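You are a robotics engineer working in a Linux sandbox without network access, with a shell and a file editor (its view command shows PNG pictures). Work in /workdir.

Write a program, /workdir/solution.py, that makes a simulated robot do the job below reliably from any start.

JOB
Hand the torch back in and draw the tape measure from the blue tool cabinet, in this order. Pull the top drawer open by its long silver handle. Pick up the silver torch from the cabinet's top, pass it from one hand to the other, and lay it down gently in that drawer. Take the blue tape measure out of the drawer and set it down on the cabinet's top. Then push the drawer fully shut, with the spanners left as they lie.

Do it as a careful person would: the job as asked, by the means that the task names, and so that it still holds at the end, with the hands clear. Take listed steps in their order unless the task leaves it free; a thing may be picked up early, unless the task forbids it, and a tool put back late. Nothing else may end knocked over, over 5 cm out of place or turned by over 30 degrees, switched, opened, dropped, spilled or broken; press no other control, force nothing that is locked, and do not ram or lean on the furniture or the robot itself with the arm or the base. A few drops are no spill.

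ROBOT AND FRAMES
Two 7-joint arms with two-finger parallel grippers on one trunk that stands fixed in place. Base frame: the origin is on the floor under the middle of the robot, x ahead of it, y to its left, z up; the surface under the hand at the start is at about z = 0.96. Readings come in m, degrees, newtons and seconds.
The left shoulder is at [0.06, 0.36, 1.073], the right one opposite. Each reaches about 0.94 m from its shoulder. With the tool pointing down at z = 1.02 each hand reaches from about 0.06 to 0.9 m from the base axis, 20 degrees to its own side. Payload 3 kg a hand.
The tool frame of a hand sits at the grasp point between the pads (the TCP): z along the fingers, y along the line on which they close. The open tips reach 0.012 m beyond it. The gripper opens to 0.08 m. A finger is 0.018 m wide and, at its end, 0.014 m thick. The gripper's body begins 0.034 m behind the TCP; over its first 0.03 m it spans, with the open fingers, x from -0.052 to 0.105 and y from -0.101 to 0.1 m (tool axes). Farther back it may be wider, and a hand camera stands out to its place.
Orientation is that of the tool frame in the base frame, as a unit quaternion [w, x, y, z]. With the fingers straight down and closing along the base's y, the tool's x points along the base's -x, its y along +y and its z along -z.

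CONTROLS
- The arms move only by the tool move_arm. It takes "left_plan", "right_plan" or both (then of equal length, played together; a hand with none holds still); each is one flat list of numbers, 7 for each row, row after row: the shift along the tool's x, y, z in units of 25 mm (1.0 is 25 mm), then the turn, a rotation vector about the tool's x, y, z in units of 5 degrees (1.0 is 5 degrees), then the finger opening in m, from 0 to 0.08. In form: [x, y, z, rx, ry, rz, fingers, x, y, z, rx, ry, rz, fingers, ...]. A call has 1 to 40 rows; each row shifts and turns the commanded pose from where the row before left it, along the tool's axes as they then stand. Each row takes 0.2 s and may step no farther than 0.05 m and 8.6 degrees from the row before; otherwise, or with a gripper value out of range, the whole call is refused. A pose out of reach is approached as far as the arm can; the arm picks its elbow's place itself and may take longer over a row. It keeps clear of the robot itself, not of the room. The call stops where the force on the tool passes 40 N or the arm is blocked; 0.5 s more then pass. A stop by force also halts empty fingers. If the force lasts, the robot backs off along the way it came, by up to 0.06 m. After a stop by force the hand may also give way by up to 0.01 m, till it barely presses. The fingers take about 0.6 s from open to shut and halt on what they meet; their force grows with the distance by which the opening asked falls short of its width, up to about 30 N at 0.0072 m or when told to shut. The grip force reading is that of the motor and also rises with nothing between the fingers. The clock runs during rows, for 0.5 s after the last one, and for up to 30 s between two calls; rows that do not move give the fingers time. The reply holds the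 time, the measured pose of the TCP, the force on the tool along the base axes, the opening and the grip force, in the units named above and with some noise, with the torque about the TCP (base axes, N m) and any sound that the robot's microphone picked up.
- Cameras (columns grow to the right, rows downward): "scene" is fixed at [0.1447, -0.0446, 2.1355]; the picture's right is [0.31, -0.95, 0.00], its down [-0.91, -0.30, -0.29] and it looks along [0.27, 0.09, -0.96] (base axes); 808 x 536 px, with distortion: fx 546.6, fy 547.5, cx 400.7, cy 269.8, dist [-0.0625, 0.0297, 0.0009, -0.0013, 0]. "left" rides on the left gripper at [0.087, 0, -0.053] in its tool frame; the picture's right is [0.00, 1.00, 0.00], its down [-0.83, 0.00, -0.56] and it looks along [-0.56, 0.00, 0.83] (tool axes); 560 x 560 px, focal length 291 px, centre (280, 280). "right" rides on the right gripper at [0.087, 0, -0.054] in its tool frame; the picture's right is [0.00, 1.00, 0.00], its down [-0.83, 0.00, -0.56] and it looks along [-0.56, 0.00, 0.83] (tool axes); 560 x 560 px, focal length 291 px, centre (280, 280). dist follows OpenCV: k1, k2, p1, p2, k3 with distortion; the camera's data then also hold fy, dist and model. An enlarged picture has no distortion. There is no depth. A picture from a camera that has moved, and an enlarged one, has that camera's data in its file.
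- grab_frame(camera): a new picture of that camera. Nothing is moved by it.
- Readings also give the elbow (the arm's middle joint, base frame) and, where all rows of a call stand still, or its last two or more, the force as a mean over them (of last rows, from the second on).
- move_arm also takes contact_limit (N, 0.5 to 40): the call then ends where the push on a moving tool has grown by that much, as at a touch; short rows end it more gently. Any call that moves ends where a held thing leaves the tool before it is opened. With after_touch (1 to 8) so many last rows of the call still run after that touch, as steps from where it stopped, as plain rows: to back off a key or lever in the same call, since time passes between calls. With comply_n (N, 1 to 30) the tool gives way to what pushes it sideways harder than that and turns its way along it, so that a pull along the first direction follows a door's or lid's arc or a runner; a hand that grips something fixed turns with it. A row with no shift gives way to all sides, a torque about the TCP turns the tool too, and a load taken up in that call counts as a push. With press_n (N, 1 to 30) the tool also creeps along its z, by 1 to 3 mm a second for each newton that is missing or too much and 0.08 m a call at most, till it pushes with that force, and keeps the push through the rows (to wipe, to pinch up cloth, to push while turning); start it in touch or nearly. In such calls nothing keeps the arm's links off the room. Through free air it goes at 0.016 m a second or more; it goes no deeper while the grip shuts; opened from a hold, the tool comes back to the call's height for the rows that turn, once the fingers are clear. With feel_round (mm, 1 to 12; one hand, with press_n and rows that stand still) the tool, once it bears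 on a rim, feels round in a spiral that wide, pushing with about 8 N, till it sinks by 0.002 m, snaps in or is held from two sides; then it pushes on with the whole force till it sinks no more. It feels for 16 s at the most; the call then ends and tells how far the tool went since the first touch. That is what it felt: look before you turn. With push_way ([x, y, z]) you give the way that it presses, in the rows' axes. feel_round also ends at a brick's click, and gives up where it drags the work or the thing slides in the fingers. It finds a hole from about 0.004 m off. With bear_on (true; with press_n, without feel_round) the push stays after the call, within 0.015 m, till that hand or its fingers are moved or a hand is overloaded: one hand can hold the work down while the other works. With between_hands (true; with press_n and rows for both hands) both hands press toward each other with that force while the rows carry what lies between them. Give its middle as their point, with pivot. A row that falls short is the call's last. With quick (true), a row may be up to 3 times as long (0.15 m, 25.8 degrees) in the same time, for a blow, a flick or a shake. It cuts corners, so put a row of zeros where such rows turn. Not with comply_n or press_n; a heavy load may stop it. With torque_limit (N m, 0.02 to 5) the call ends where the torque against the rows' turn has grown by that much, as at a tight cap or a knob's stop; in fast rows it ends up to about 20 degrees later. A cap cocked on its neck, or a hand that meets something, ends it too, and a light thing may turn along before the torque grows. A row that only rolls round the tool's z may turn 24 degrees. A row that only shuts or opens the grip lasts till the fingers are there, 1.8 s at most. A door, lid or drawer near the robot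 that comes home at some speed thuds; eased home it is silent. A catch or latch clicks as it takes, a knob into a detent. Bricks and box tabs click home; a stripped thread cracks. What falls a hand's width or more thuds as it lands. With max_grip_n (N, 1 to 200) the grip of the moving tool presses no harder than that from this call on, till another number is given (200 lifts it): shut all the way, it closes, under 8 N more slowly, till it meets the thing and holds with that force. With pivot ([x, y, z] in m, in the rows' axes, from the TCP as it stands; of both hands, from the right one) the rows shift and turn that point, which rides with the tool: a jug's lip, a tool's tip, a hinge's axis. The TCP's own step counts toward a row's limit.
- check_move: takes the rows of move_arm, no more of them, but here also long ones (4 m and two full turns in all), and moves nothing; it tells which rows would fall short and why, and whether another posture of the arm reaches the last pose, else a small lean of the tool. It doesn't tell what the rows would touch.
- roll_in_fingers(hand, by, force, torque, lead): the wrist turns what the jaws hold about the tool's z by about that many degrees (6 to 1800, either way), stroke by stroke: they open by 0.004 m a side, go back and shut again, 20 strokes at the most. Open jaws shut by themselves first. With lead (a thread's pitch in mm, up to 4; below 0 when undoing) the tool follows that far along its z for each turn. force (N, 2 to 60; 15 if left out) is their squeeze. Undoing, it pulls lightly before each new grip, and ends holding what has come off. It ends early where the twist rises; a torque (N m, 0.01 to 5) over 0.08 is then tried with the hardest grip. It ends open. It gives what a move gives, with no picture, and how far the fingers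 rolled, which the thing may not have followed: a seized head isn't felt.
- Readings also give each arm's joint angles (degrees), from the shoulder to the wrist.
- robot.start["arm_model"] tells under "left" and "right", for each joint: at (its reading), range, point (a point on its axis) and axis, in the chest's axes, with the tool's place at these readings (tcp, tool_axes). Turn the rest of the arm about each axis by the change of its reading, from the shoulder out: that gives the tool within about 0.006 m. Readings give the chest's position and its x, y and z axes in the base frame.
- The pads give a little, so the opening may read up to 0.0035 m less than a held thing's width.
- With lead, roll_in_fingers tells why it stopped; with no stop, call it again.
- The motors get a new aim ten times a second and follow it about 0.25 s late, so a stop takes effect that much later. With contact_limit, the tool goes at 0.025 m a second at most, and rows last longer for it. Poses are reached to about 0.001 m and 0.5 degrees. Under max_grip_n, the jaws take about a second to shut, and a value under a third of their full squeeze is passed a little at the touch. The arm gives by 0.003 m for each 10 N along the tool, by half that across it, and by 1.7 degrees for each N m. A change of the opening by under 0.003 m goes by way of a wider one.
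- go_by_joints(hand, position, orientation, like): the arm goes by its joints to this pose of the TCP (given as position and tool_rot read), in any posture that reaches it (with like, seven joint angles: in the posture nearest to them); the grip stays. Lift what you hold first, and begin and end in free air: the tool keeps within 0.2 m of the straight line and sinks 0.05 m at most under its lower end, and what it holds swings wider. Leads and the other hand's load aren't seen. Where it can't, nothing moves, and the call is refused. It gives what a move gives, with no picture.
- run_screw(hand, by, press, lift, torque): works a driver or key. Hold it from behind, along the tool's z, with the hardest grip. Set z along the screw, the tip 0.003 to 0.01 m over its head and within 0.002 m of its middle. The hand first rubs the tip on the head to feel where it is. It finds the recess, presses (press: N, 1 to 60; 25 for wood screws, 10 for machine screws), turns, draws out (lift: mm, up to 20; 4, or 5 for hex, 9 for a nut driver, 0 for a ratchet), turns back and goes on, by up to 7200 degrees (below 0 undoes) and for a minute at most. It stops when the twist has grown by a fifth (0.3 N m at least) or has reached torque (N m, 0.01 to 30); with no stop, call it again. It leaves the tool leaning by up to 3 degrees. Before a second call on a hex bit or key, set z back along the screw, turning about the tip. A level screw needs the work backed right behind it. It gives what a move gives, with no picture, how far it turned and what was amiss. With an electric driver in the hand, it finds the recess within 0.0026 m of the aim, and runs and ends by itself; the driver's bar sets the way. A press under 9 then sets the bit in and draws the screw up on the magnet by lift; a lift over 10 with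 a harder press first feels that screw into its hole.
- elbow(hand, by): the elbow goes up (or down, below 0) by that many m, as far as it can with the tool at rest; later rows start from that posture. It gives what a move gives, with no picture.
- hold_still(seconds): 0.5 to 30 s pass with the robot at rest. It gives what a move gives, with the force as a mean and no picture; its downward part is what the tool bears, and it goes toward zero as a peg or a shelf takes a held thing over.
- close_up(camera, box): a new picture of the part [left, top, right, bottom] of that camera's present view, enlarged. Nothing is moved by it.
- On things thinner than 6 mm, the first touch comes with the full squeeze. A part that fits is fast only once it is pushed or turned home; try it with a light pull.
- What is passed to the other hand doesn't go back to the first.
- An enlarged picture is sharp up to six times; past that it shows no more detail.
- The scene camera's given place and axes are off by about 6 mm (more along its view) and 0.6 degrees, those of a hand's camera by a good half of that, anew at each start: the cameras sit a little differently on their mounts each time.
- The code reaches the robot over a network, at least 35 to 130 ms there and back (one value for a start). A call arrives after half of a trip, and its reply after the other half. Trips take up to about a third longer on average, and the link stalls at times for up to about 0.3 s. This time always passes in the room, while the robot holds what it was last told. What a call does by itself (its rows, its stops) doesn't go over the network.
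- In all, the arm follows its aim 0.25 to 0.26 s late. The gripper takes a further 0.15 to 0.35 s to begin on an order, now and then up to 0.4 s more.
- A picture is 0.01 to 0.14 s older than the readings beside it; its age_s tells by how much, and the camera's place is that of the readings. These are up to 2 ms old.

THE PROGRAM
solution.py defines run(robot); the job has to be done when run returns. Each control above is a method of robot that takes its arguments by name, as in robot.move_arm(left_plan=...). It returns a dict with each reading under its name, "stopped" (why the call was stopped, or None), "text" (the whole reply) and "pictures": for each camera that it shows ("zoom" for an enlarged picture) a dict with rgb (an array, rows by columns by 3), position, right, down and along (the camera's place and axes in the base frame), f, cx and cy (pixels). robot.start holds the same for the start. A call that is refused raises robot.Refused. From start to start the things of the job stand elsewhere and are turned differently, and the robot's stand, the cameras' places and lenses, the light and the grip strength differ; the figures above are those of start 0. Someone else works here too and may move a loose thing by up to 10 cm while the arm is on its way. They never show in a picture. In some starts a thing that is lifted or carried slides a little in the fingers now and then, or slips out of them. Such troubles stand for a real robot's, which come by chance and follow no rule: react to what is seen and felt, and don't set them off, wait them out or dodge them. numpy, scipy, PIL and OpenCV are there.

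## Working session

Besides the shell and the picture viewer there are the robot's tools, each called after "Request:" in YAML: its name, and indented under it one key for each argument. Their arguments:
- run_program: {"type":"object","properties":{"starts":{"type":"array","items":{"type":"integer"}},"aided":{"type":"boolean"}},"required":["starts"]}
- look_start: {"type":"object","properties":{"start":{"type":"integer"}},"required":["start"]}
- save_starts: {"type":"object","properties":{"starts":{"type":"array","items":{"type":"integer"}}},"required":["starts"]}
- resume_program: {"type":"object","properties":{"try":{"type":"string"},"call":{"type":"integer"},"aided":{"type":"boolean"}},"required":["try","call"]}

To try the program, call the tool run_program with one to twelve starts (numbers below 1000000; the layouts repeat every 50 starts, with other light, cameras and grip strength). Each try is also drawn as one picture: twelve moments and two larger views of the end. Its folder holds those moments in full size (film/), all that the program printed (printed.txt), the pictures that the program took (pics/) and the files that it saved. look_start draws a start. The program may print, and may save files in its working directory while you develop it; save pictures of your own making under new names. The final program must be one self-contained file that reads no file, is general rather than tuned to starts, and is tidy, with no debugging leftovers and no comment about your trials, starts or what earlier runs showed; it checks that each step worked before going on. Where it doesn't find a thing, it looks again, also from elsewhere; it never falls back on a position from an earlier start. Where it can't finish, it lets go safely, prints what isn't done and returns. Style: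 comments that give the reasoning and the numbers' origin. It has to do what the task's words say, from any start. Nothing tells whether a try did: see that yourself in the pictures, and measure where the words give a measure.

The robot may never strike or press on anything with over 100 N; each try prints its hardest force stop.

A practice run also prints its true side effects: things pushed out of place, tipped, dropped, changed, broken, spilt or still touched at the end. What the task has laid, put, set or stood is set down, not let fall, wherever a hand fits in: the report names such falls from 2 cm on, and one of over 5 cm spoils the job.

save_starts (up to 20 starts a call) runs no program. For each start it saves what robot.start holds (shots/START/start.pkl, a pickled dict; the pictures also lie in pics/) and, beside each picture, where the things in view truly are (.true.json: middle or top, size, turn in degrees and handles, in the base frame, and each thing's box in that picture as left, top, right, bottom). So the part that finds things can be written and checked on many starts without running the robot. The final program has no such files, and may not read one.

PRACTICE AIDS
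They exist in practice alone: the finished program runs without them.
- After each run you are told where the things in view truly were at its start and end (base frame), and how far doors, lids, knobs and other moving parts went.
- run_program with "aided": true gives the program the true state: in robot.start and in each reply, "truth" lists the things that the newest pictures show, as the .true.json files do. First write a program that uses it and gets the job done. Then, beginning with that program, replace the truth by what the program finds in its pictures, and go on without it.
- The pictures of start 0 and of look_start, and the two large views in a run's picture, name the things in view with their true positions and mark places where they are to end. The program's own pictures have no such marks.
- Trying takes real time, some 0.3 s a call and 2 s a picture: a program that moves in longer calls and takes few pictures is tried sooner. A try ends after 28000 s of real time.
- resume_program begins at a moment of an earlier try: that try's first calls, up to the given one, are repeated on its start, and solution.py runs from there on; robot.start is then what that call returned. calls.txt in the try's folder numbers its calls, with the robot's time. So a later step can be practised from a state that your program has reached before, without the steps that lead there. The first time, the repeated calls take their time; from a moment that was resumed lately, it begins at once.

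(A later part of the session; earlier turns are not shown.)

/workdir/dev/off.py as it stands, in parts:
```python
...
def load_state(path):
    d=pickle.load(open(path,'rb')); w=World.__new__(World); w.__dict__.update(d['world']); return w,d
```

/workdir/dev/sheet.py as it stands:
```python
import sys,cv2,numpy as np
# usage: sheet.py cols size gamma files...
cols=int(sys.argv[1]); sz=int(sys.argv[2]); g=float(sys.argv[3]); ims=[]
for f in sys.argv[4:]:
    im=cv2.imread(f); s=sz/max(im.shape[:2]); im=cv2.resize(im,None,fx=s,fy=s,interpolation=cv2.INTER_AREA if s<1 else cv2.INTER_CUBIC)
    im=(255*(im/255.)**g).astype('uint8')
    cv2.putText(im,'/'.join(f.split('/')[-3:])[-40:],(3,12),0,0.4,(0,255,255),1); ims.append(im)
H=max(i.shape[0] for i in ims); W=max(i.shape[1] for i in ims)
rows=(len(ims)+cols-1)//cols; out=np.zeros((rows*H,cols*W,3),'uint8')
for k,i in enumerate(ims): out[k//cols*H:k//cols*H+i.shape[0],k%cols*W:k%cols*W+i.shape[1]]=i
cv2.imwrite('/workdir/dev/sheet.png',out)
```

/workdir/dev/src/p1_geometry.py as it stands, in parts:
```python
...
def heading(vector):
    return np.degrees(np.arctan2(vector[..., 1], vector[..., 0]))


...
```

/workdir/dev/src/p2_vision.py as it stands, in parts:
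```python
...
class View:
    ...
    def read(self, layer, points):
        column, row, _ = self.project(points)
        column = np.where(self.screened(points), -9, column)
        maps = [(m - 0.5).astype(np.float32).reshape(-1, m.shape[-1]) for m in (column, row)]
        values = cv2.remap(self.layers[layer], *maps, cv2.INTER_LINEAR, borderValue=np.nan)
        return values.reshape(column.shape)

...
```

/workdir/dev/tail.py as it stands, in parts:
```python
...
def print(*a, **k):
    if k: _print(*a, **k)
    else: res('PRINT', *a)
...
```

View /workdir/runs/031_start27/film.png

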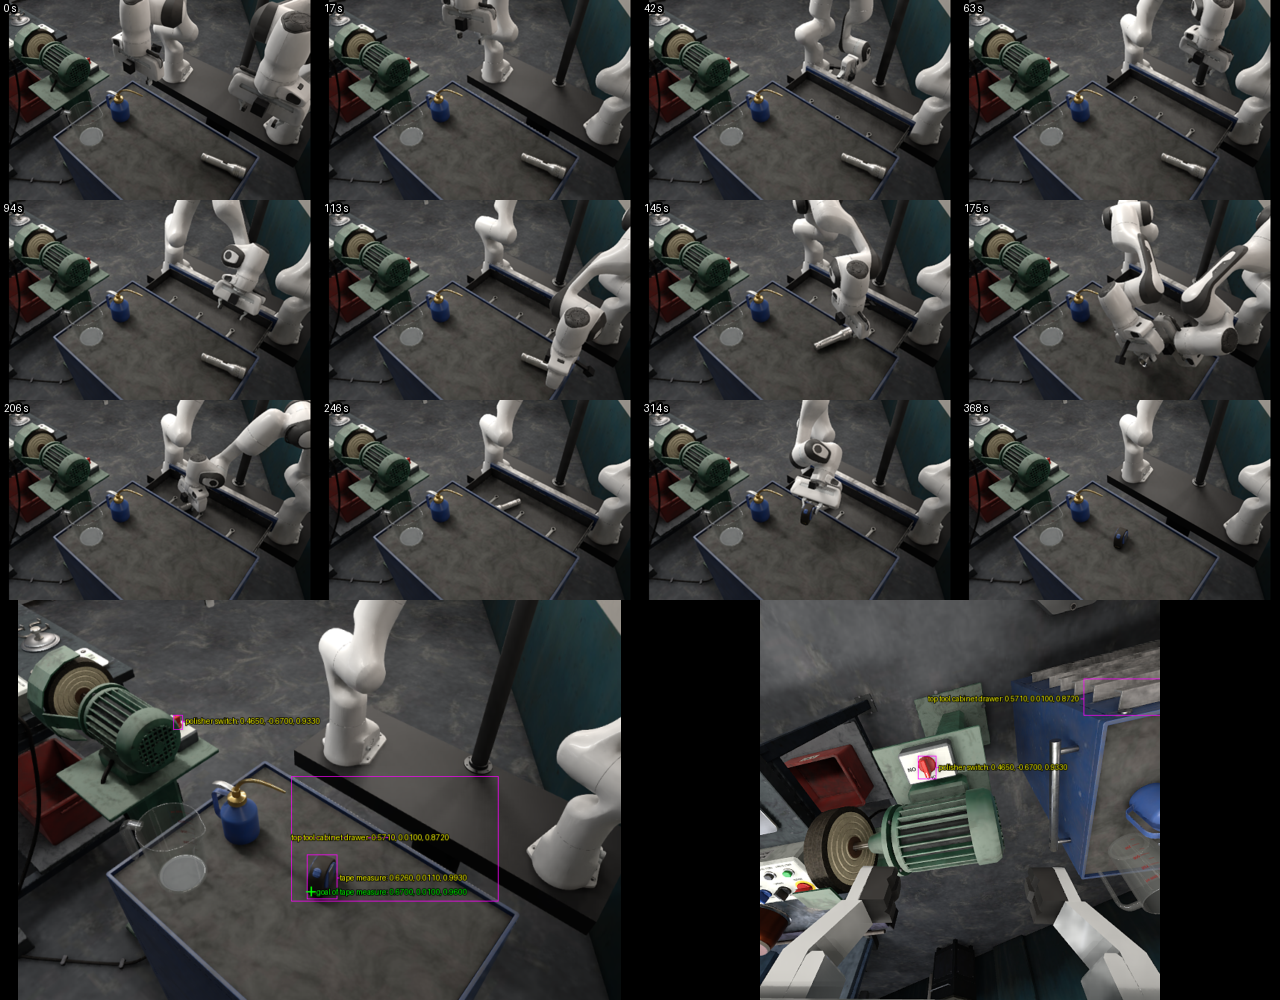

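```bash
cd /workdir; cp solution.py dev/good_ctx5_tail.py; cp -r dev/src dev/src_ctx5a; cat dev/src/p2_vision.py
```

```text
# ---------------------------------------------------------------- pictures

class View:
    """One picture with its camera.  Readings are NaN where it shows nothing of a point."""

    def __init__(self, picture, frame, mount=(0, 0, 0)):
        """frame takes base axes to the working ones; mount corrects the camera's place."""
        self.lens = picture
        axes = np.column_stack([picture["right"], picture["down"], picture["along"]])
        self.axes = frame[:3, :3] @ axes
        self.eye = placed(frame, [picture["position"]])[0] + self.axes @ mount
        self.screens = []
        red, green, blue = cv2.split(cv2.GaussianBlur(picture["rgb"].astype(np.float32), (0, 0), 0.8))
        # Logarithms and ratios do not change with the lighting; the added constants
        # keep the grain of dark pixels from counting as contrast or colour.
        warm = np.maximum(red, green)
        self.layers = {"light": np.log((red + green + blue) / 3 + 10),
                       "blue": (blue - warm) / (blue + warm + 20),
                       "brass": (np.minimum(red, green) - blue) / (blue + warm + 20)}

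    def reframe(self, spot):
        step = np.linalg.inv(flat_pose(spot, 0))
        self.axes, self.eye = step[:3, :3] @ self.axes, placed(step, [self.eye])[0]

    def project(self, points):
        """Pixel columns and rows, counted from the picture's corner, and depths."""
        x, y, depth = np.moveaxis((points - self.eye) @ self.axes, -1, 0)
        depth = np.maximum(depth, 1e-3)
        x, y = np.clip(x / depth, -2, 2), np.clip(y / depth, -2, 2)
        if "dist" in self.lens:
            k1, k2, p1, p2, k3 = self.lens["dist"]
            r2 = x * x + y * y
            gain = 1 + r2 * (k1 + r2 * (k2 + r2 * k3))
            x, y = (x * gain + 2 * p1 * x * y + p2 * (r2 + 2 * x * x),
                    y * gain + 2 * p2 * x * y + p1 * (r2 + 2 * y * y))
        return (self.lens["cx"] + self.lens["f"] * x,
                self.lens["cy"] + self.lens.get("fy", self.lens["f"]) * y, depth)

    def blank(self, balls):
        """Take what these balls (x, y, z, radius) cover out of the picture."""
        covered = np.zeros(self.layers["light"].shape, np.uint8)
        for column, row, depth, radius in zip(*self.project(balls[:, :3]), balls[:, 3]):
            if depth > 2 * radius:
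                size = 1.2 * (radius + 0.002) * self.lens["f"] / depth
                cv2.circle(covered, (int(column), int(row)), int(size), 1, -1)
        for layer in self.layers.values():
            layer[covered > 0] = np.nan

    def read(self, layer, points):
        column, row, _ = self.project(points)
        column = np.where(self.screened(points), -9, column)
        maps = [(m - 0.5).astype(np.float32).reshape(-1, m.shape[-1]) for m in (column, row)]
        values = cv2.remap(self.layers[layer], *maps, cv2.INTER_LINEAR, borderValue=np.nan)
        return values.reshape(column.shape)

    def screened(self, points):
        """Which points in the drawer lie behind a screen: a level sheet (u from, u to, z)."""
        hidden = np.zeros(points.shape[:-1], bool)
        for near, far, z in self.screens:
            share = (z - points[..., 2]) / (self.eye[2] - points[..., 2] + 1e-9)
            u = points[..., 0] + share * (self.eye[0] - points[..., 0])
            hidden |= (share > 0) & (share < 1) & (u > near) & (u < far)
        return hidden & (points[..., 2] < RAIL_Z)

    def step(self, layer, inside, outside, scale):
        """How much higher the layer is inside than outside, from -1 to 1.

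        Saturating at scale makes a long faint edge count for more than one glint.
        """
        return np.tanh((self.read(layer, inside) - self.read(layer, outside)) / scale)


def agreement(votes):
    """The mean of the votes (places x points, one array a view) that could be read.

    Half of one view's points are added as abstentions where fewer than all of them
    were seen, so that a glimpse of a thing never scores as high as the whole of it.
    """
    full = votes[0].shape[-1]
    votes = np.concatenate(votes, -1)
    seen = np.isfinite(votes).sum(-1)
    return np.nansum(votes, -1) / np.maximum(seen, (seen + full) / 2)


def camera_mount(picture, tool, opening):
    """How far a hand's camera sits off its given place, along the camera's axes.

    The border between each dark pad and its white finger is always in view at a
    known place.  Its three corners in the tool's frame are from the gripper's shape.
    """
    view = View(picture, np.linalg.inv(tool))
    corners = np.array([[0.009, 0.0095, 0.0085], [0.009, 0.0095, -0.0046], [-0.009, 0.0083, -0.0054]])
    share = np.linspace(0.1, 0.9, 8)[:, None]
    border = np.vstack([a + share * (b - a) for a, b in zip(corners, corners[1:])]) + [0, opening / 2, 0]
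    to_white = np.repeat([[0, 1, 0], [0, 0.5, -0.87]], len(share), axis=0)
    border, to_white = (np.vstack([a, a * [1, -1, 1]]) for a in (border, to_white))

    def score(mounts):
        points = border - (mounts @ view.axes.T)[:, None]
        return agreement([view.step("light", points + gap * to_white, points - gap * to_white, 1.0)
                          for gap in (0.0005, 0.0015)])

    # The mounts are off by some 3.5 mm; the grid covers more than twice that.
    steps = np.arange(-0.009, 0.0091, 0.001)
    mount, quality = best_fits(score, lattice(steps, steps, steps), [0.001] * 3, tries=2)[0]
    return mount if quality > 0.3 else np.zeros(3)


def rim_score(views, spots, gap):
    """How well a blue rim runs round a grey mat for cabinets at these spots (x, y, heading)."""
    share = np.linspace(-0.95, 0.95, 14)
    edge = np.vstack([triples(side, share, 0) for side in (-1, 1)] + [triples(share, side, 0) for side in (-1, 1)])
    outward = np.trunc(edge)
    edge = edge * [DEPTH / 2 - RIM_WIDTH, HALF_WIDTH - RIM_WIDTH, 0] + [DEPTH / 2, 0, 0]
    poses = flat_pose(spots, 0)
    points, outward = placed(poses, edge), outward @ np.swapaxes(poses[:, :3, :3], 1, 2)
    votes = []
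    for view in views:
        # Where the rim's inner wall faces the camera, the blue begins down at the mat.
        points[..., 2] = np.where(((view.eye - points) * outward).sum(-1) < 0, MAT_Z, RIM_Z)
        votes.append(view.step("blue", points + gap * outward, points - gap * outward, 0.1))
    return votes


def find_cabinet(views):
    """The cabinet's spot, to some 15 mm, from views in base axes; None if it isn't seen."""
    for view in views:
        # Thicken the rim to the grid's step, or the grid would miss it.
        size = int(0.012 * view.lens["f"] / (view.eye[2] - MAT_Z)) | 1
        view.layers["blue"] = cv2.dilate(view.layers["blue"], np.ones((size, size), np.uint8))

    def score(spots):
        return sum(np.nansum(votes, -1) for votes in rim_score(views, spots, 0.012))

    # Anywhere in reach, with its front turned more or less to the robot.
    grid = lattice(np.arange(0.2, 0.9, 0.015), np.arange(-0.7, 0.7, 0.015), np.arange(-60, 61, 3))
    grid = grid[np.abs(grid[:, 2] - heading(grid)) < 40]
    spot, votes = best_fits(score, grid, [0.012, 0.012, 2.5], tries=8)[0]
    return spot if votes > 20 else None


def refine_cabinet(views):
    """The spot of the cabinet near the views' origin, and the quality of the fit."""
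    grid = lattice(np.arange(-0.04, 0.041, 0.005), np.arange(-0.04, 0.041, 0.005), np.arange(-4, 4.1, 1))
    spot, _ = best_fits(lambda s: agreement(rim_score(views, s, 0.005)), grid, [0.004, 0.004, 0.8], tries=3)[0]
    spot, cost = search(lambda s: -agreement(rim_score(views, s, 0.002)), spot, [0.002, 0.002, 0.4])
    return spot, -cost


def lying_torch(spots, level):
    """It rests on the rims of its head and its tail, which raises the head by 3 degrees."""
    return flat_pose(spots, level + 0.019) @ turn(y=-3)


def torch_score(views, poses, gap=0.003):
    """How well the outline of a torch at these poses has bright metal in it and less outside."""
    stations = np.linspace(-0.078, 0.078, 12)
    radius = np.interp(stations, TORCH_STATIONS, TORCH_RADII)[:, None]
    middle = placed(poses, triples(stations, 0, 0))
    # Both ends are rounded, so the side stops a little short of the full length.
    ends = placed(poses, triples([-0.0805, 0.0815], 0, 0))
    end_radius = np.array([[TORCH_RADII[0]], [TORCH_RADII[-1]]])
    axis = poses[:, None, :3, 0]
    votes = []
    for view in views:
        side = unit(np.cross(axis, middle - view.eye))
        parts = []
        for across in (side, -side):
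            outside = middle + (radius + gap) * across
            parts += [view.step("light", middle + (radius - gap) * across, outside, 0.4),
                      view.step("light", middle + 0.25 * radius * across, outside, 0.4)]
        # Each round end shows as an ellipse, whose outer half belongs to the outline.
        sight = unit(ends - view.eye)
        side = unit(np.cross(axis, sight))
        outward = unit(np.cross(sight, side)) * [[-1], [1]]
        bulge = np.cross(side, axis)
        bulge *= np.sign((bulge * outward).sum(-1, keepdims=True))
        # But the tail's face mirrors the dark ground, so there the brightness ends at the nearer half.
        bulge[:, 0] *= -np.sign((bulge[:, 0] * sight[:, 0]).sum(-1, keepdims=True))
        for sideways in (-0.6, -0.2, 0.2, 0.6):
            edge = ends + end_radius * (sideways * side + np.sqrt(1 - sideways ** 2) * bulge)
            parts.append(view.step("light", edge - gap * outward, edge + gap * outward, 0.4))
        votes.append(np.concatenate(parts, -1))
    return agreement(votes)


def find_torch(views, area, level):
    """Pose and quality of the best torch lying at this level in area = (u from, u to, v from, v to)."""
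    grid = lattice(np.arange(area[0], area[1], 0.012), np.arange(area[2], area[3], 0.012), np.arange(0, 360, 15))
    fits = best_fits(lambda s: torch_score(views, lying_torch(s, level), 0.007), grid, [0.008, 0.008, 8], tries=4)
    # Both ends look much alike at first, so each fit is also tried the other way round.
    seeds = [spot + [0, 0, flip] for spot, _ in fits for flip in (0, 180)]
    spot, cost = min((search(lambda s: -torch_score(views, lying_torch(s, level)), seed, [0.005, 0.005, 4])
                      for seed in seeds), key=lambda fit: fit[1])
    return lying_torch(spot, level), -cost


def find_oil_can(views):
    """Pose (x along the spout) and quality of the blue can with its brass spout."""
    def body_score(spots):
        axis = triples(spots[:, :1], spots[:, 1:2], MAT_Z + np.linspace(0.01, 0.065, 6))
        votes = []
        for view in views:
            side = unit(np.cross([0, 0, 1], axis - view.eye))
            votes += [np.concatenate([view.step("blue", axis + r * side, axis + np.sign(r) * 0.047 * side, 0.15)
                                      for r in (-0.032, -0.01, 0.01, 0.032)], -1)]
        return agreement(votes)

    def spout_score(spots):
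        spout = placed(flat_pose(spots, MAT_Z), triples(
            [0, 0, 0.01, 0.02, 0.03, 0.045, 0.06, 0.075, 0.09, 0.105], 0,
            [0.105, 0.12, 0.155, 0.165, 0.172, 0.178, 0.181, 0.183, 0.183, 0.183]))
        return agreement([np.tanh(view.read("brass", spout) / 0.15) for view in views])

    grid = lattice(np.arange(0.04, DEPTH - 0.04, 0.008), np.arange(0.04 - HALF_WIDTH, HALF_WIDTH - 0.04, 0.008))
    body, quality = best_fits(body_score, grid, [0.006, 0.006], tries=3)[0]
    near = np.arange(-0.008, 0.009, 0.004)
    spot, _ = best_fits(spout_score, lattice(body[0] + near, body[1] + near, np.arange(0, 360, 3)),
                        [0.003, 0.003, 3], tries=2)[0]
    return flat_pose(spot, MAT_Z), quality


def find_jug(views):
    """Pose and quality of the clear jug, which shows by the bright lines of its rim and foot."""
    angle = np.radians(np.arange(0, 360, 10))
    ring = triples(np.cos(angle), np.sin(angle), 0)

    def score(spots):
        votes = []
        for view in views:
            parts = []
            for radius, height, points in ((0.0585, 0.145, ring), (0.042, 0.003, ring[::2])):
                centre = triples(spots[:, :1], spots[:, 1:], MAT_Z + height)
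                parts.append(view.step("light", centre + radius * points, centre + (radius + 0.006) * points, 0.1))
            votes.append(np.concatenate(parts, -1))
        return agreement(votes)

    grid = lattice(np.arange(0.05, DEPTH - 0.05, 0.003), np.arange(0.05 - HALF_WIDTH, HALF_WIDTH - 0.05, 0.003))
    spot, quality = best_fits(score, grid, [0.003, 0.003], tries=3)[0]
    return shift(*spot, MAT_Z), quality


def find_spanners(views, area):
    """Poses of the spanners in the drawer: thin bright bars with dark floor round them."""
    along = np.linspace(-0.06, 0.06, 9)
    ends = np.array([-1, -1, 1, 1])
    inside = triples(np.r_[along, along, 0.072 * ends], np.r_[0 * along, 0 * along, 0.008 * np.array([-1, 1, -1, 1])], 0)
    outside = triples(np.r_[along, along, 0.097 * ends], np.r_[0 * along + 0.012, 0 * along - 0.012, 0 * ends], 0)

    def score(spots):
        poses = flat_pose(spots, FLOOR_Z + SPANNER_HALF[2])
        return agreement([view.step("light", placed(poses, inside), placed(poses, outside), 0.4) for view in views])

    grid = lattice(np.arange(area[0], area[1], 0.02), np.arange(area[2], area[3], 0.007), np.arange(-90, 90, 6))
    across = grid[np.abs(grid[:, 2]) > 45]
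    grid = np.vstack([grid, across + [0.007, 0, 0], across + [0.014, 0, 0]])
    spanners = []
    for spot, quality in best_fits(score, grid, [0.015, 0.006, 4], tries=10):
        pose = flat_pose(spot, FLOOR_Z + SPANNER_HALF[2])
        if quality > 0.55 and all(abs((np.linalg.inv(known) @ pose)[1, 3]) > 0.025 for known in spanners):
            spanners.append(pose)
    return spanners


def tape_surface():
    """The tape measure's skin in patches 0.004 square, and points on its edges.

    A patch is a point, a normal as long as its share of that square, and whether it is blue.
    """
    corners = np.array(TAPE_OUTLINE + TAPE_OUTLINE[:1])
    run = np.r_[0, np.cumsum(np.linalg.norm(np.diff(corners, axis=0), axis=1))]
    x, z = (np.interp(np.arange(0, run[-1], 0.004), run, each) for each in corners.T)
    outline = triples(x, 0, z)
    normals = unit(np.cross([0, -1, 0], np.roll(outline, 1, 0) - np.roll(outline, -1, 0)))
    patches, edges = [], []
    for k, (point, normal) in enumerate(zip(outline, normals)):
        for y in np.arange(-0.014, 0.015, 0.004):
            lock = np.hypot(point[0] - 0.02, point[2] - 0.027) < 0.009 and abs(y) < 0.008
            patches.append([*(point + 0.003 * lock * normal + [0, y, 0]), *normal, lock])
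        if k % 2:
            edges += [[*(point + [0, side * 0.0155, 0]), *(np.cos(a) * normal + [0, side * np.sin(a), 0])]
                      for side in (-1, 1) for a in (0.1, 0.55, 1.0, 1.45)]
    for side in (-1, 1):
        # Each face has a raised blue disc, with a steel clip on one and a black label on the other.
        half_x, half_z = (0.012, 0.024) if side > 0 else (0.02, 0.012)
        for x, z in lattice(*[np.arange(-0.030, 0.031, 0.004)] * 2):
            disc = np.hypot(x, z) < 0.027
            if z < 0 or np.hypot(x, z) < 0.032:
                patches.append([x - 0.002, side * (0.018 if disc else 0.016), z, 0, side, 0,
                                disc and (abs(x) > half_x or abs(z) > half_z)])
        # From the edge only the discs' rims show, and only till the case hides them.
        for angle in np.radians(np.arange(0, 360, 9)):
            x, z = np.cos(angle), np.sin(angle)
            patches.append([0.026 * x - 0.002, side * 0.018, 0.026 * z, 0.6 * x, 0.8 * side, 0.6 * z, True])
    return np.array(patches), np.array(edges)


TAPE_PATCHES, TAPE_EDGES = tape_surface()
# The lock, and the foot of each disc.
TAPE_BLUE_PARTS = [(0.022, 0, 0.029), (-0.002, -0.018, -0.019), (-0.002, 0.018, -0.019)]


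def tape_score(views, poses, every=1):
    """How well the blue and the dark outline of a tape measure at these poses fit, summed over the views."""
    patches, edges = TAPE_PATCHES[::every], TAPE_EDGES[::every]
    to_world = np.swapaxes(poses[:, :3, :3], 1, 2)
    points, normals = placed(poses, patches[:, :3]), patches[:, 3:6] @ to_world
    rims, outward = placed(poses, edges[:, :3]), edges[:, 3:] @ to_world
    total = 0
    for view in views:
        area = every * np.maximum(0, (normals * unit(view.eye - points)).sum(-1))
        blue = np.clip(view.read("blue", points) / 0.08 - 0.4, 0, 1)
        match = np.nansum(area * np.where(patches[:, 6], 2 * blue - 1, -blue), -1)
        # A face seen square on has some 100 blue patches, the edge a third of that.  Dividing by
        # the root of the number, as in a correlation, keeps the two comparable.
        total += match / np.sqrt(100 * (area * patches[:, 6] * np.isfinite(blue)).sum(-1) + 500)
        grazing = np.exp(-((outward * unit(view.eye - rims)).sum(-1) / 0.2) ** 2)
        darker = view.step("light", rims + 0.002 * outward, rims - 0.002 * outward, 0.25)
        total += 0.5 * np.nansum(grazing * darker, -1) / grazing.sum(-1)
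    return total


def resting_tape(spots, level, roll):
    """Standing on its foot (roll 0) or lying on one of its faces (roll 90 or -90)."""
    return flat_pose(spots, level + TAPE_HALF[1 if roll else 2]) @ turn(x=roll)


def find_tape(views, area, level):
    """Pose and quality of the best tape measure resting at this level in the area."""
    places = lattice(np.arange(area[0], area[1], 0.004), np.arange(area[2], area[3], 0.004))
    around = 0.035 * turn(z=np.arange(0, 360, 45))[:, :3, 0]
    fits = []
    for roll, tries in ((0, 5), (90, 2), (-90, 2)):
        def score(spots, every=1):
            return tape_score(views, resting_tape(spots, level, roll), every)

        # Only those poses are tried that put a blue part of it on a small blue spot of a picture.
        grid = []
        for part in placed(resting_tape([0, 0, 0], level, roll), TAPE_BLUE_PARTS):
            blue = [view.read("blue", triples(*places.T, part[2])[:, None] + np.vstack([0 * around[0], around])) > 0.08
                    for view in views]
            likely = sum(each[:, 0] * (8 - each[:, 1:].sum(1)) for each in blue) + RANDOM.random(len(places))
            for yaw in range(0, 360, 15):
                chosen = places[np.argsort(-likely)[:60]] - placed(turn(z=yaw), [part])[0, :2]
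                grid.append(triples(*chosen.T, yaw))
        for spot, _ in best_fits(lambda spots: score(spots, 7), np.vstack(grid), [0.005, 0.005, 10], tries):
            spot, cost = search(lambda spots: -score(spots), spot, [0.003, 0.003, 6], rounds=8, count=40)
            fits.append((resting_tape(spot, level, roll), -cost))
    return max(fits, key=lambda fit: fit[1])
```

```bash
cd /workdir; cat dev/off.py; ls -d runs/*start48 runs/*start14; ls runs/*start48 | head -40; dev/lg 48 'look_in_drawer' 150 | grep -v inhand | head -60
```

```text
import sys,time,pickle,glob,os; sys.path.insert(0,'/workdir/dev')
exec(''.join(open(f).read() for f in sorted(glob.glob('/workdir/dev/src/p*.py'))))
np.set_printoptions(precision=3,suppress=True,linewidth=200)
def loadv(f,frame=None):
    d=pickle.load(open(f,'rb')); v=View(d['picture'],d['frame'] if frame is None else frame,d['mount']); v.screens=d['screens']
    m=np.unpackbits(d['blank'])[:v.layers['light'].size].reshape(v.layers['light'].shape)>0
    for l in v.layers.values(): l[m]=np.nan
    v.d=d; return v
def tr(v,name):
    return [t for t in (v.d['truth'] or []) if t['name']==name]
def true_frame(v):
    t=tr(v,'tool cabinet top')[0]; return np.linalg.inv(flat_pose([*t['top'][:2],t['yaw']+90],0)@shift(-0.23))
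def draw(v,P,col=(255,0,0),im=None,k=1,r=1):
    if im is None:
        im=v.lens['rgb'].copy(); im[np.isnan(v.layers['light'])]//=2
        if k!=1: im=cv2.resize(im,None,fx=k,fy=k,interpolation=cv2.INTER_CUBIC)
    c,rw,_=v.project(np.asarray(P).reshape(-1,3))
    for a,b in zip(c,rw): cv2.circle(im,(int(a*k),int(b*k)),r,col,-1)
    return im
def show(ims,cols,g=0.8,size=None):
    if size: ims=[cv2.resize(i,(size,size),interpolation=cv2.INTER_AREA) for i in ims]
    ims=list(ims)
    while len(ims)%cols: ims.append(ims[0]*0)
    im=np.vstack([np.hstack(ims[k:k+cols]) for k in range(0,len(ims),cols)]); cv2.imwrite('/workdir/dev/sheet.png',(255*(im[...,::-1]/255)**g).astype('uint8'))
def load_state(path):
    d=pickle.load(open(path,'rb')); w=World.__new__(World); w.__dict__.update(d['world']); return w,d
runs/007_start14
runs/010_start48
runs/011_start14
runs/011_start48
runs/029_start14
runs/029_start48
runs/010_start48:
calls.txt
film
film.png
log.txt
pics
printed.txt
solution.py

runs/011_start48:
calls.txt
film
film.png
log.txt
low.pkl
low.png
pics
printed.txt
res.txt
solution.py
top.pkl
top.png

runs/029_start48:
calls.txt
film
film.png
log.txt
pics
printed.txt
res.txt
solution.py
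state_hand_in_torch.pkl
state_look_in_drawer.pkl
v01.pkl
v02.pkl
v03.pkl
v04.pkl
v05.pkl
v06.pkl
 state look_in_drawer call 39
>> look_in_drawer ['right'] wall 43
#41 t67 R n12 [-0.194 -0.223 1.225] [2. 3. -2.] w0.0797 F [0.2, 1.3, 0.0] q [2 2 47 93 1 88 5] 
#42 t70 R n6 [-0.081 -0.109 1.191] [4. 5. 4.] w0.0797 F [0.3, 0.1, 0.2] q [29 38 48 56 -22 99 19] 
 find_tape [-0.021 0.082 0.885 139.015] q0.33 true [-0.015 0.083 0.886 137.949 1.] 8.5s
 find_spanners [] 1.0s
RES open 0.113 tape true depth -0.015 lat 0.083 yaw 138 err [-6. -1.] spanners 0
>> reach_for ['torch', ('left', 'right')] wall 57
#45 t76 R n12 [-0.328 -0.359 1.265] [1. 1. -9.] w0.0797 F [0.3, 0.0, 0.1] q [-10 -24 31 110 13 92 -16] 
#46 t78 R n6 [-0.44 -0.472 1.299] [-0. -0. -15.] w0.0797 F [0.2, 0.1, 0.8] q [-14 -31 17 114 9 96 -29] 
#48 t81 L n12 [0.247 0.221 1.111] [-1. 2. 29.] w0.0800 F [-0.1, 0.2, 0.6] q [-28 -11 -13 124 -1 68 34] 
#49 t83 L n4 [0.296 0.154 1.058] [-1. 2. 32.] w0.0800 F [0.6, 0.4, 0.2] q [-25 2 -10 118 2 62 41] 
<< grasp left cost 0.01 [0.296 0.154 0.986 -1.333 2.092 32.496] open 0.080 w 0.044 firm True
>> look_again ['left', 'torch'] wall 63
 note torch q0.87
<< now [0.344 0.183 0.979 -147.047] true [0.347 0.184 0.982 -148.051 0.]
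#52 t84 L n5 [0.295 0.152 1.036] [-1. 2. 32.] w0.0800 F [-1.3, 0.6, -0.8] q [-24 3 -10 120 2 59 41] T6 
>> look_again ['left', 'torch'] wall 64
 note torch q0.85
<< now [0.344 0.183 0.979 -147.547] true [0.347 0.184 0.982 -148.051 0.]
#54 t86 L n7 [0.296 0.152 1.005] [-1. 2. 32.] w0.0800 F [0.5, 0.0, -0.6] q [-24 5 -10 122 3 55 41] T6 
>> look_again ['left', 'torch'] wall 65
 note torch q0.79
<< now [0.347 0.183 0.979 -147.496] true [0.347 0.184 0.982 -148.051 0.]
#56 t88 L n5 [0.299 0.153 0.985] [-1. 2. 32.] w0.0800 F [-0.5, -0.5, -0.3] q [-25 7 -11 122 4 52 40] T6 
#57 t90 L n3 [0.299 0.153 0.985] [-1. 2. 32.] w0.0432 F [-2.0, 0.5, 0.8] q [-24 7 -11 123 4 52 40] 
>> leave ['left'] wall 68
#58 t91 L n2 [0.298 0.152 0.989] [-1. 2. 32.] w0.0432 F [-0.3, 0.3, -3.0] q [-24 7 -11 122 4 53 40] 
#59 t93 L n9 [0.301 0.154 1.06] [-1. 2. 32.] w0.0432 F [0.4, 0.3, -2.3] q [-24 2 -11 117 2 63 41] 
>> pass_torch ['left'] wall 70
#61 t97 L n12 [0.199 0.127 1.051] [-13. 10. -6.] w0.0002 F [0.8, -0.4, 0.0] q [-22 -10 -12 132 14 66 -1] STOP10: the held thing left the tool
>> after_drop [] wall 75
RES PRINT the torch slipped out of the left hand; looking for it
>> leave ['left'] wall 75
#62 t100 L n10 [0.199 0.127 1.122] [-13. 11. -6.] w0.0200 F [-0.4, -0.5, 0.0] q [-22 -13 -12 124 12 76 2] 
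>> look_for ['torch', 'left'] wall 76
#64 t103 L n10 [0.09 0.137 1.334] [-6. -3. -5.] w0.0802 F [-0.3, 0.0, 0.2] q [-22 -35 -4 114 2 96 14] 
#67 t106 L n10 [0.088 -0.138 1.333] [6. -3. 5.] w0.0802 F [-0.6, -0.1, -0.2] q [-16 -2 23 82 -6 103 56] 
 find_torch [0.312 0.166 0.979 -170.467] q0.89 true [0.312 0.165 0.982 -169.051 36.] 4.7s
 note torch q0.89
>> reach_for ['torch', ('left', 'right')] wall 85
#70 t112 L n12 [0.22 0.092 1.117] [1. 1. 8.] w0.0802 F [-0.6, -1.3, 0.2] q [-28 -11 2 124 0 69 28] 
#71 t113 L n4 [0.256 0.155 1.058] [-0. 3. 9.] w0.0802 F [0.2, 0.7, 0.0] q [-31 -5 -3 126 0 62 20] 
<< grasp left cost 0.01 [0.255 0.156 0.986 -0.416 2.475 9.533] open 0.080 w 0.044 firm True
>> look_again ['left', 'torch'] wall 88
 note torch q0.89
<< now [0.311 0.164 0.979 -170.879] true [0.312 0.165 0.982 -169.051 36.]
#74 t115 L n5 [0.254 0.154 1.036] [0. 2. 9.] w0.0802 F [-0.1, -0.4, -0.4] q [-31 -4 -3 128 0 58 20] T6 
>> look_again ['left', 'torch'] wall 89
 note torch q0.88
<< now [0.31 0.164 0.979 -170.331] true [0.312 0.165 0.982 -169.051 36.]
#76 t117 L n7 [0.254 0.154 1.006] [0. 2. 9.] w0.0802 F [0.2, 0.5, -0.4] q [-31 -1 -3 130 0 54 20] T6 
>> look_again ['left', 'torch'] wall 91
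 note torch q0.83
<< now [0.315 0.163 0.979 -170.808] true [0.312 0.165 0.982 -169.051 36.]
#78 t118 L n5 [0.258 0.153 0.986] [0. 2. 9.] w0.0802 F [1.0, -0.5, -0.4] q [-31 1 -3 130 1 51 20] T6 
#79 t120 L n3 [0.258 0.153 0.986] [-0. 2. 9.] w0.0433 F [-0.4, 0.8, -0.6] q [-31 1 -3 130 1 51 20] 
>> leave ['left'] wall 93
#80 t121 L n2 [0.258 0.153 0.99] [-0. 3. 9.] w0.0433 F [-0.3, 0.1, -2.1] q [-31 1 -3 130 1 52 20] 
#81 t124 L n9 [0.261 0.153 1.06] [-0. 3. 9.] w0.0433 F [-1.0, 0.3, -1.4] q [-30 -4 -3 124 0 62 20] 
```

```bash
cd /workdir; cat > dev/t6.py <<'E'
exec(open('/workdir/dev/off.py').read())
w,d=load_state('runs/029_start48/state_hand_in_torch.pkl')
print(w.shoulders,w.opening,{k:np.r_[p[:3,3],heading(p[:3,0])] for k,p in w.things.items()}, np.linalg.inv(d['arms']['from_base'])[:2])
w,d=load_state('runs/029_start14/state_hand_in_torch.pkl')
print(w.shoulders,w.opening,{k:np.r_[p[:3,3],heading(p[:3,0])] for k,p in w.things.items()})
E
python3 dev/t6.py; python3 dev/sheet.py 2 640 0.7 runs/029_start48/film/*0[45]*.png 2>&1 | tail -1; ls runs/029_start48/film
```

```text
{'left': array([-0.242,  0.254,  1.073]), 'right': array([-0.752, -0.255,  1.073])} 0.11327846094964217 {'oil can': array([   0.12 ,   -0.178,    0.96 , -179.835]), 'jug': array([ 0.104, -0.279,  0.96 ,  0.   ]), 'torch': array([   0.345,    0.185,    0.979, -147.502])} [[ 0.706 -0.708 -0.     0.41 ]
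 [ 0.708  0.706  0.     0.352]]
{'left': array([-0.329,  0.251,  1.073]), 'right': array([-0.329, -0.469,  1.073])} 0.2010999814776557 {'oil can': array([  0.132,  -0.162,   0.96 , 101.115]), 'jug': array([ 0.351, -0.227,  0.96 ,  0.   ]), 'torch': array([ 0.1  ,  0.217,  0.979, 99.985])}
00_0s.png
01_19s.png
02_41s.png
03_51s.png
04_70s.png
05_88s.png
06_106s.png
07_125s.png
08_150s.png
09_167s.png
10_196s.png
11_224s.png
```

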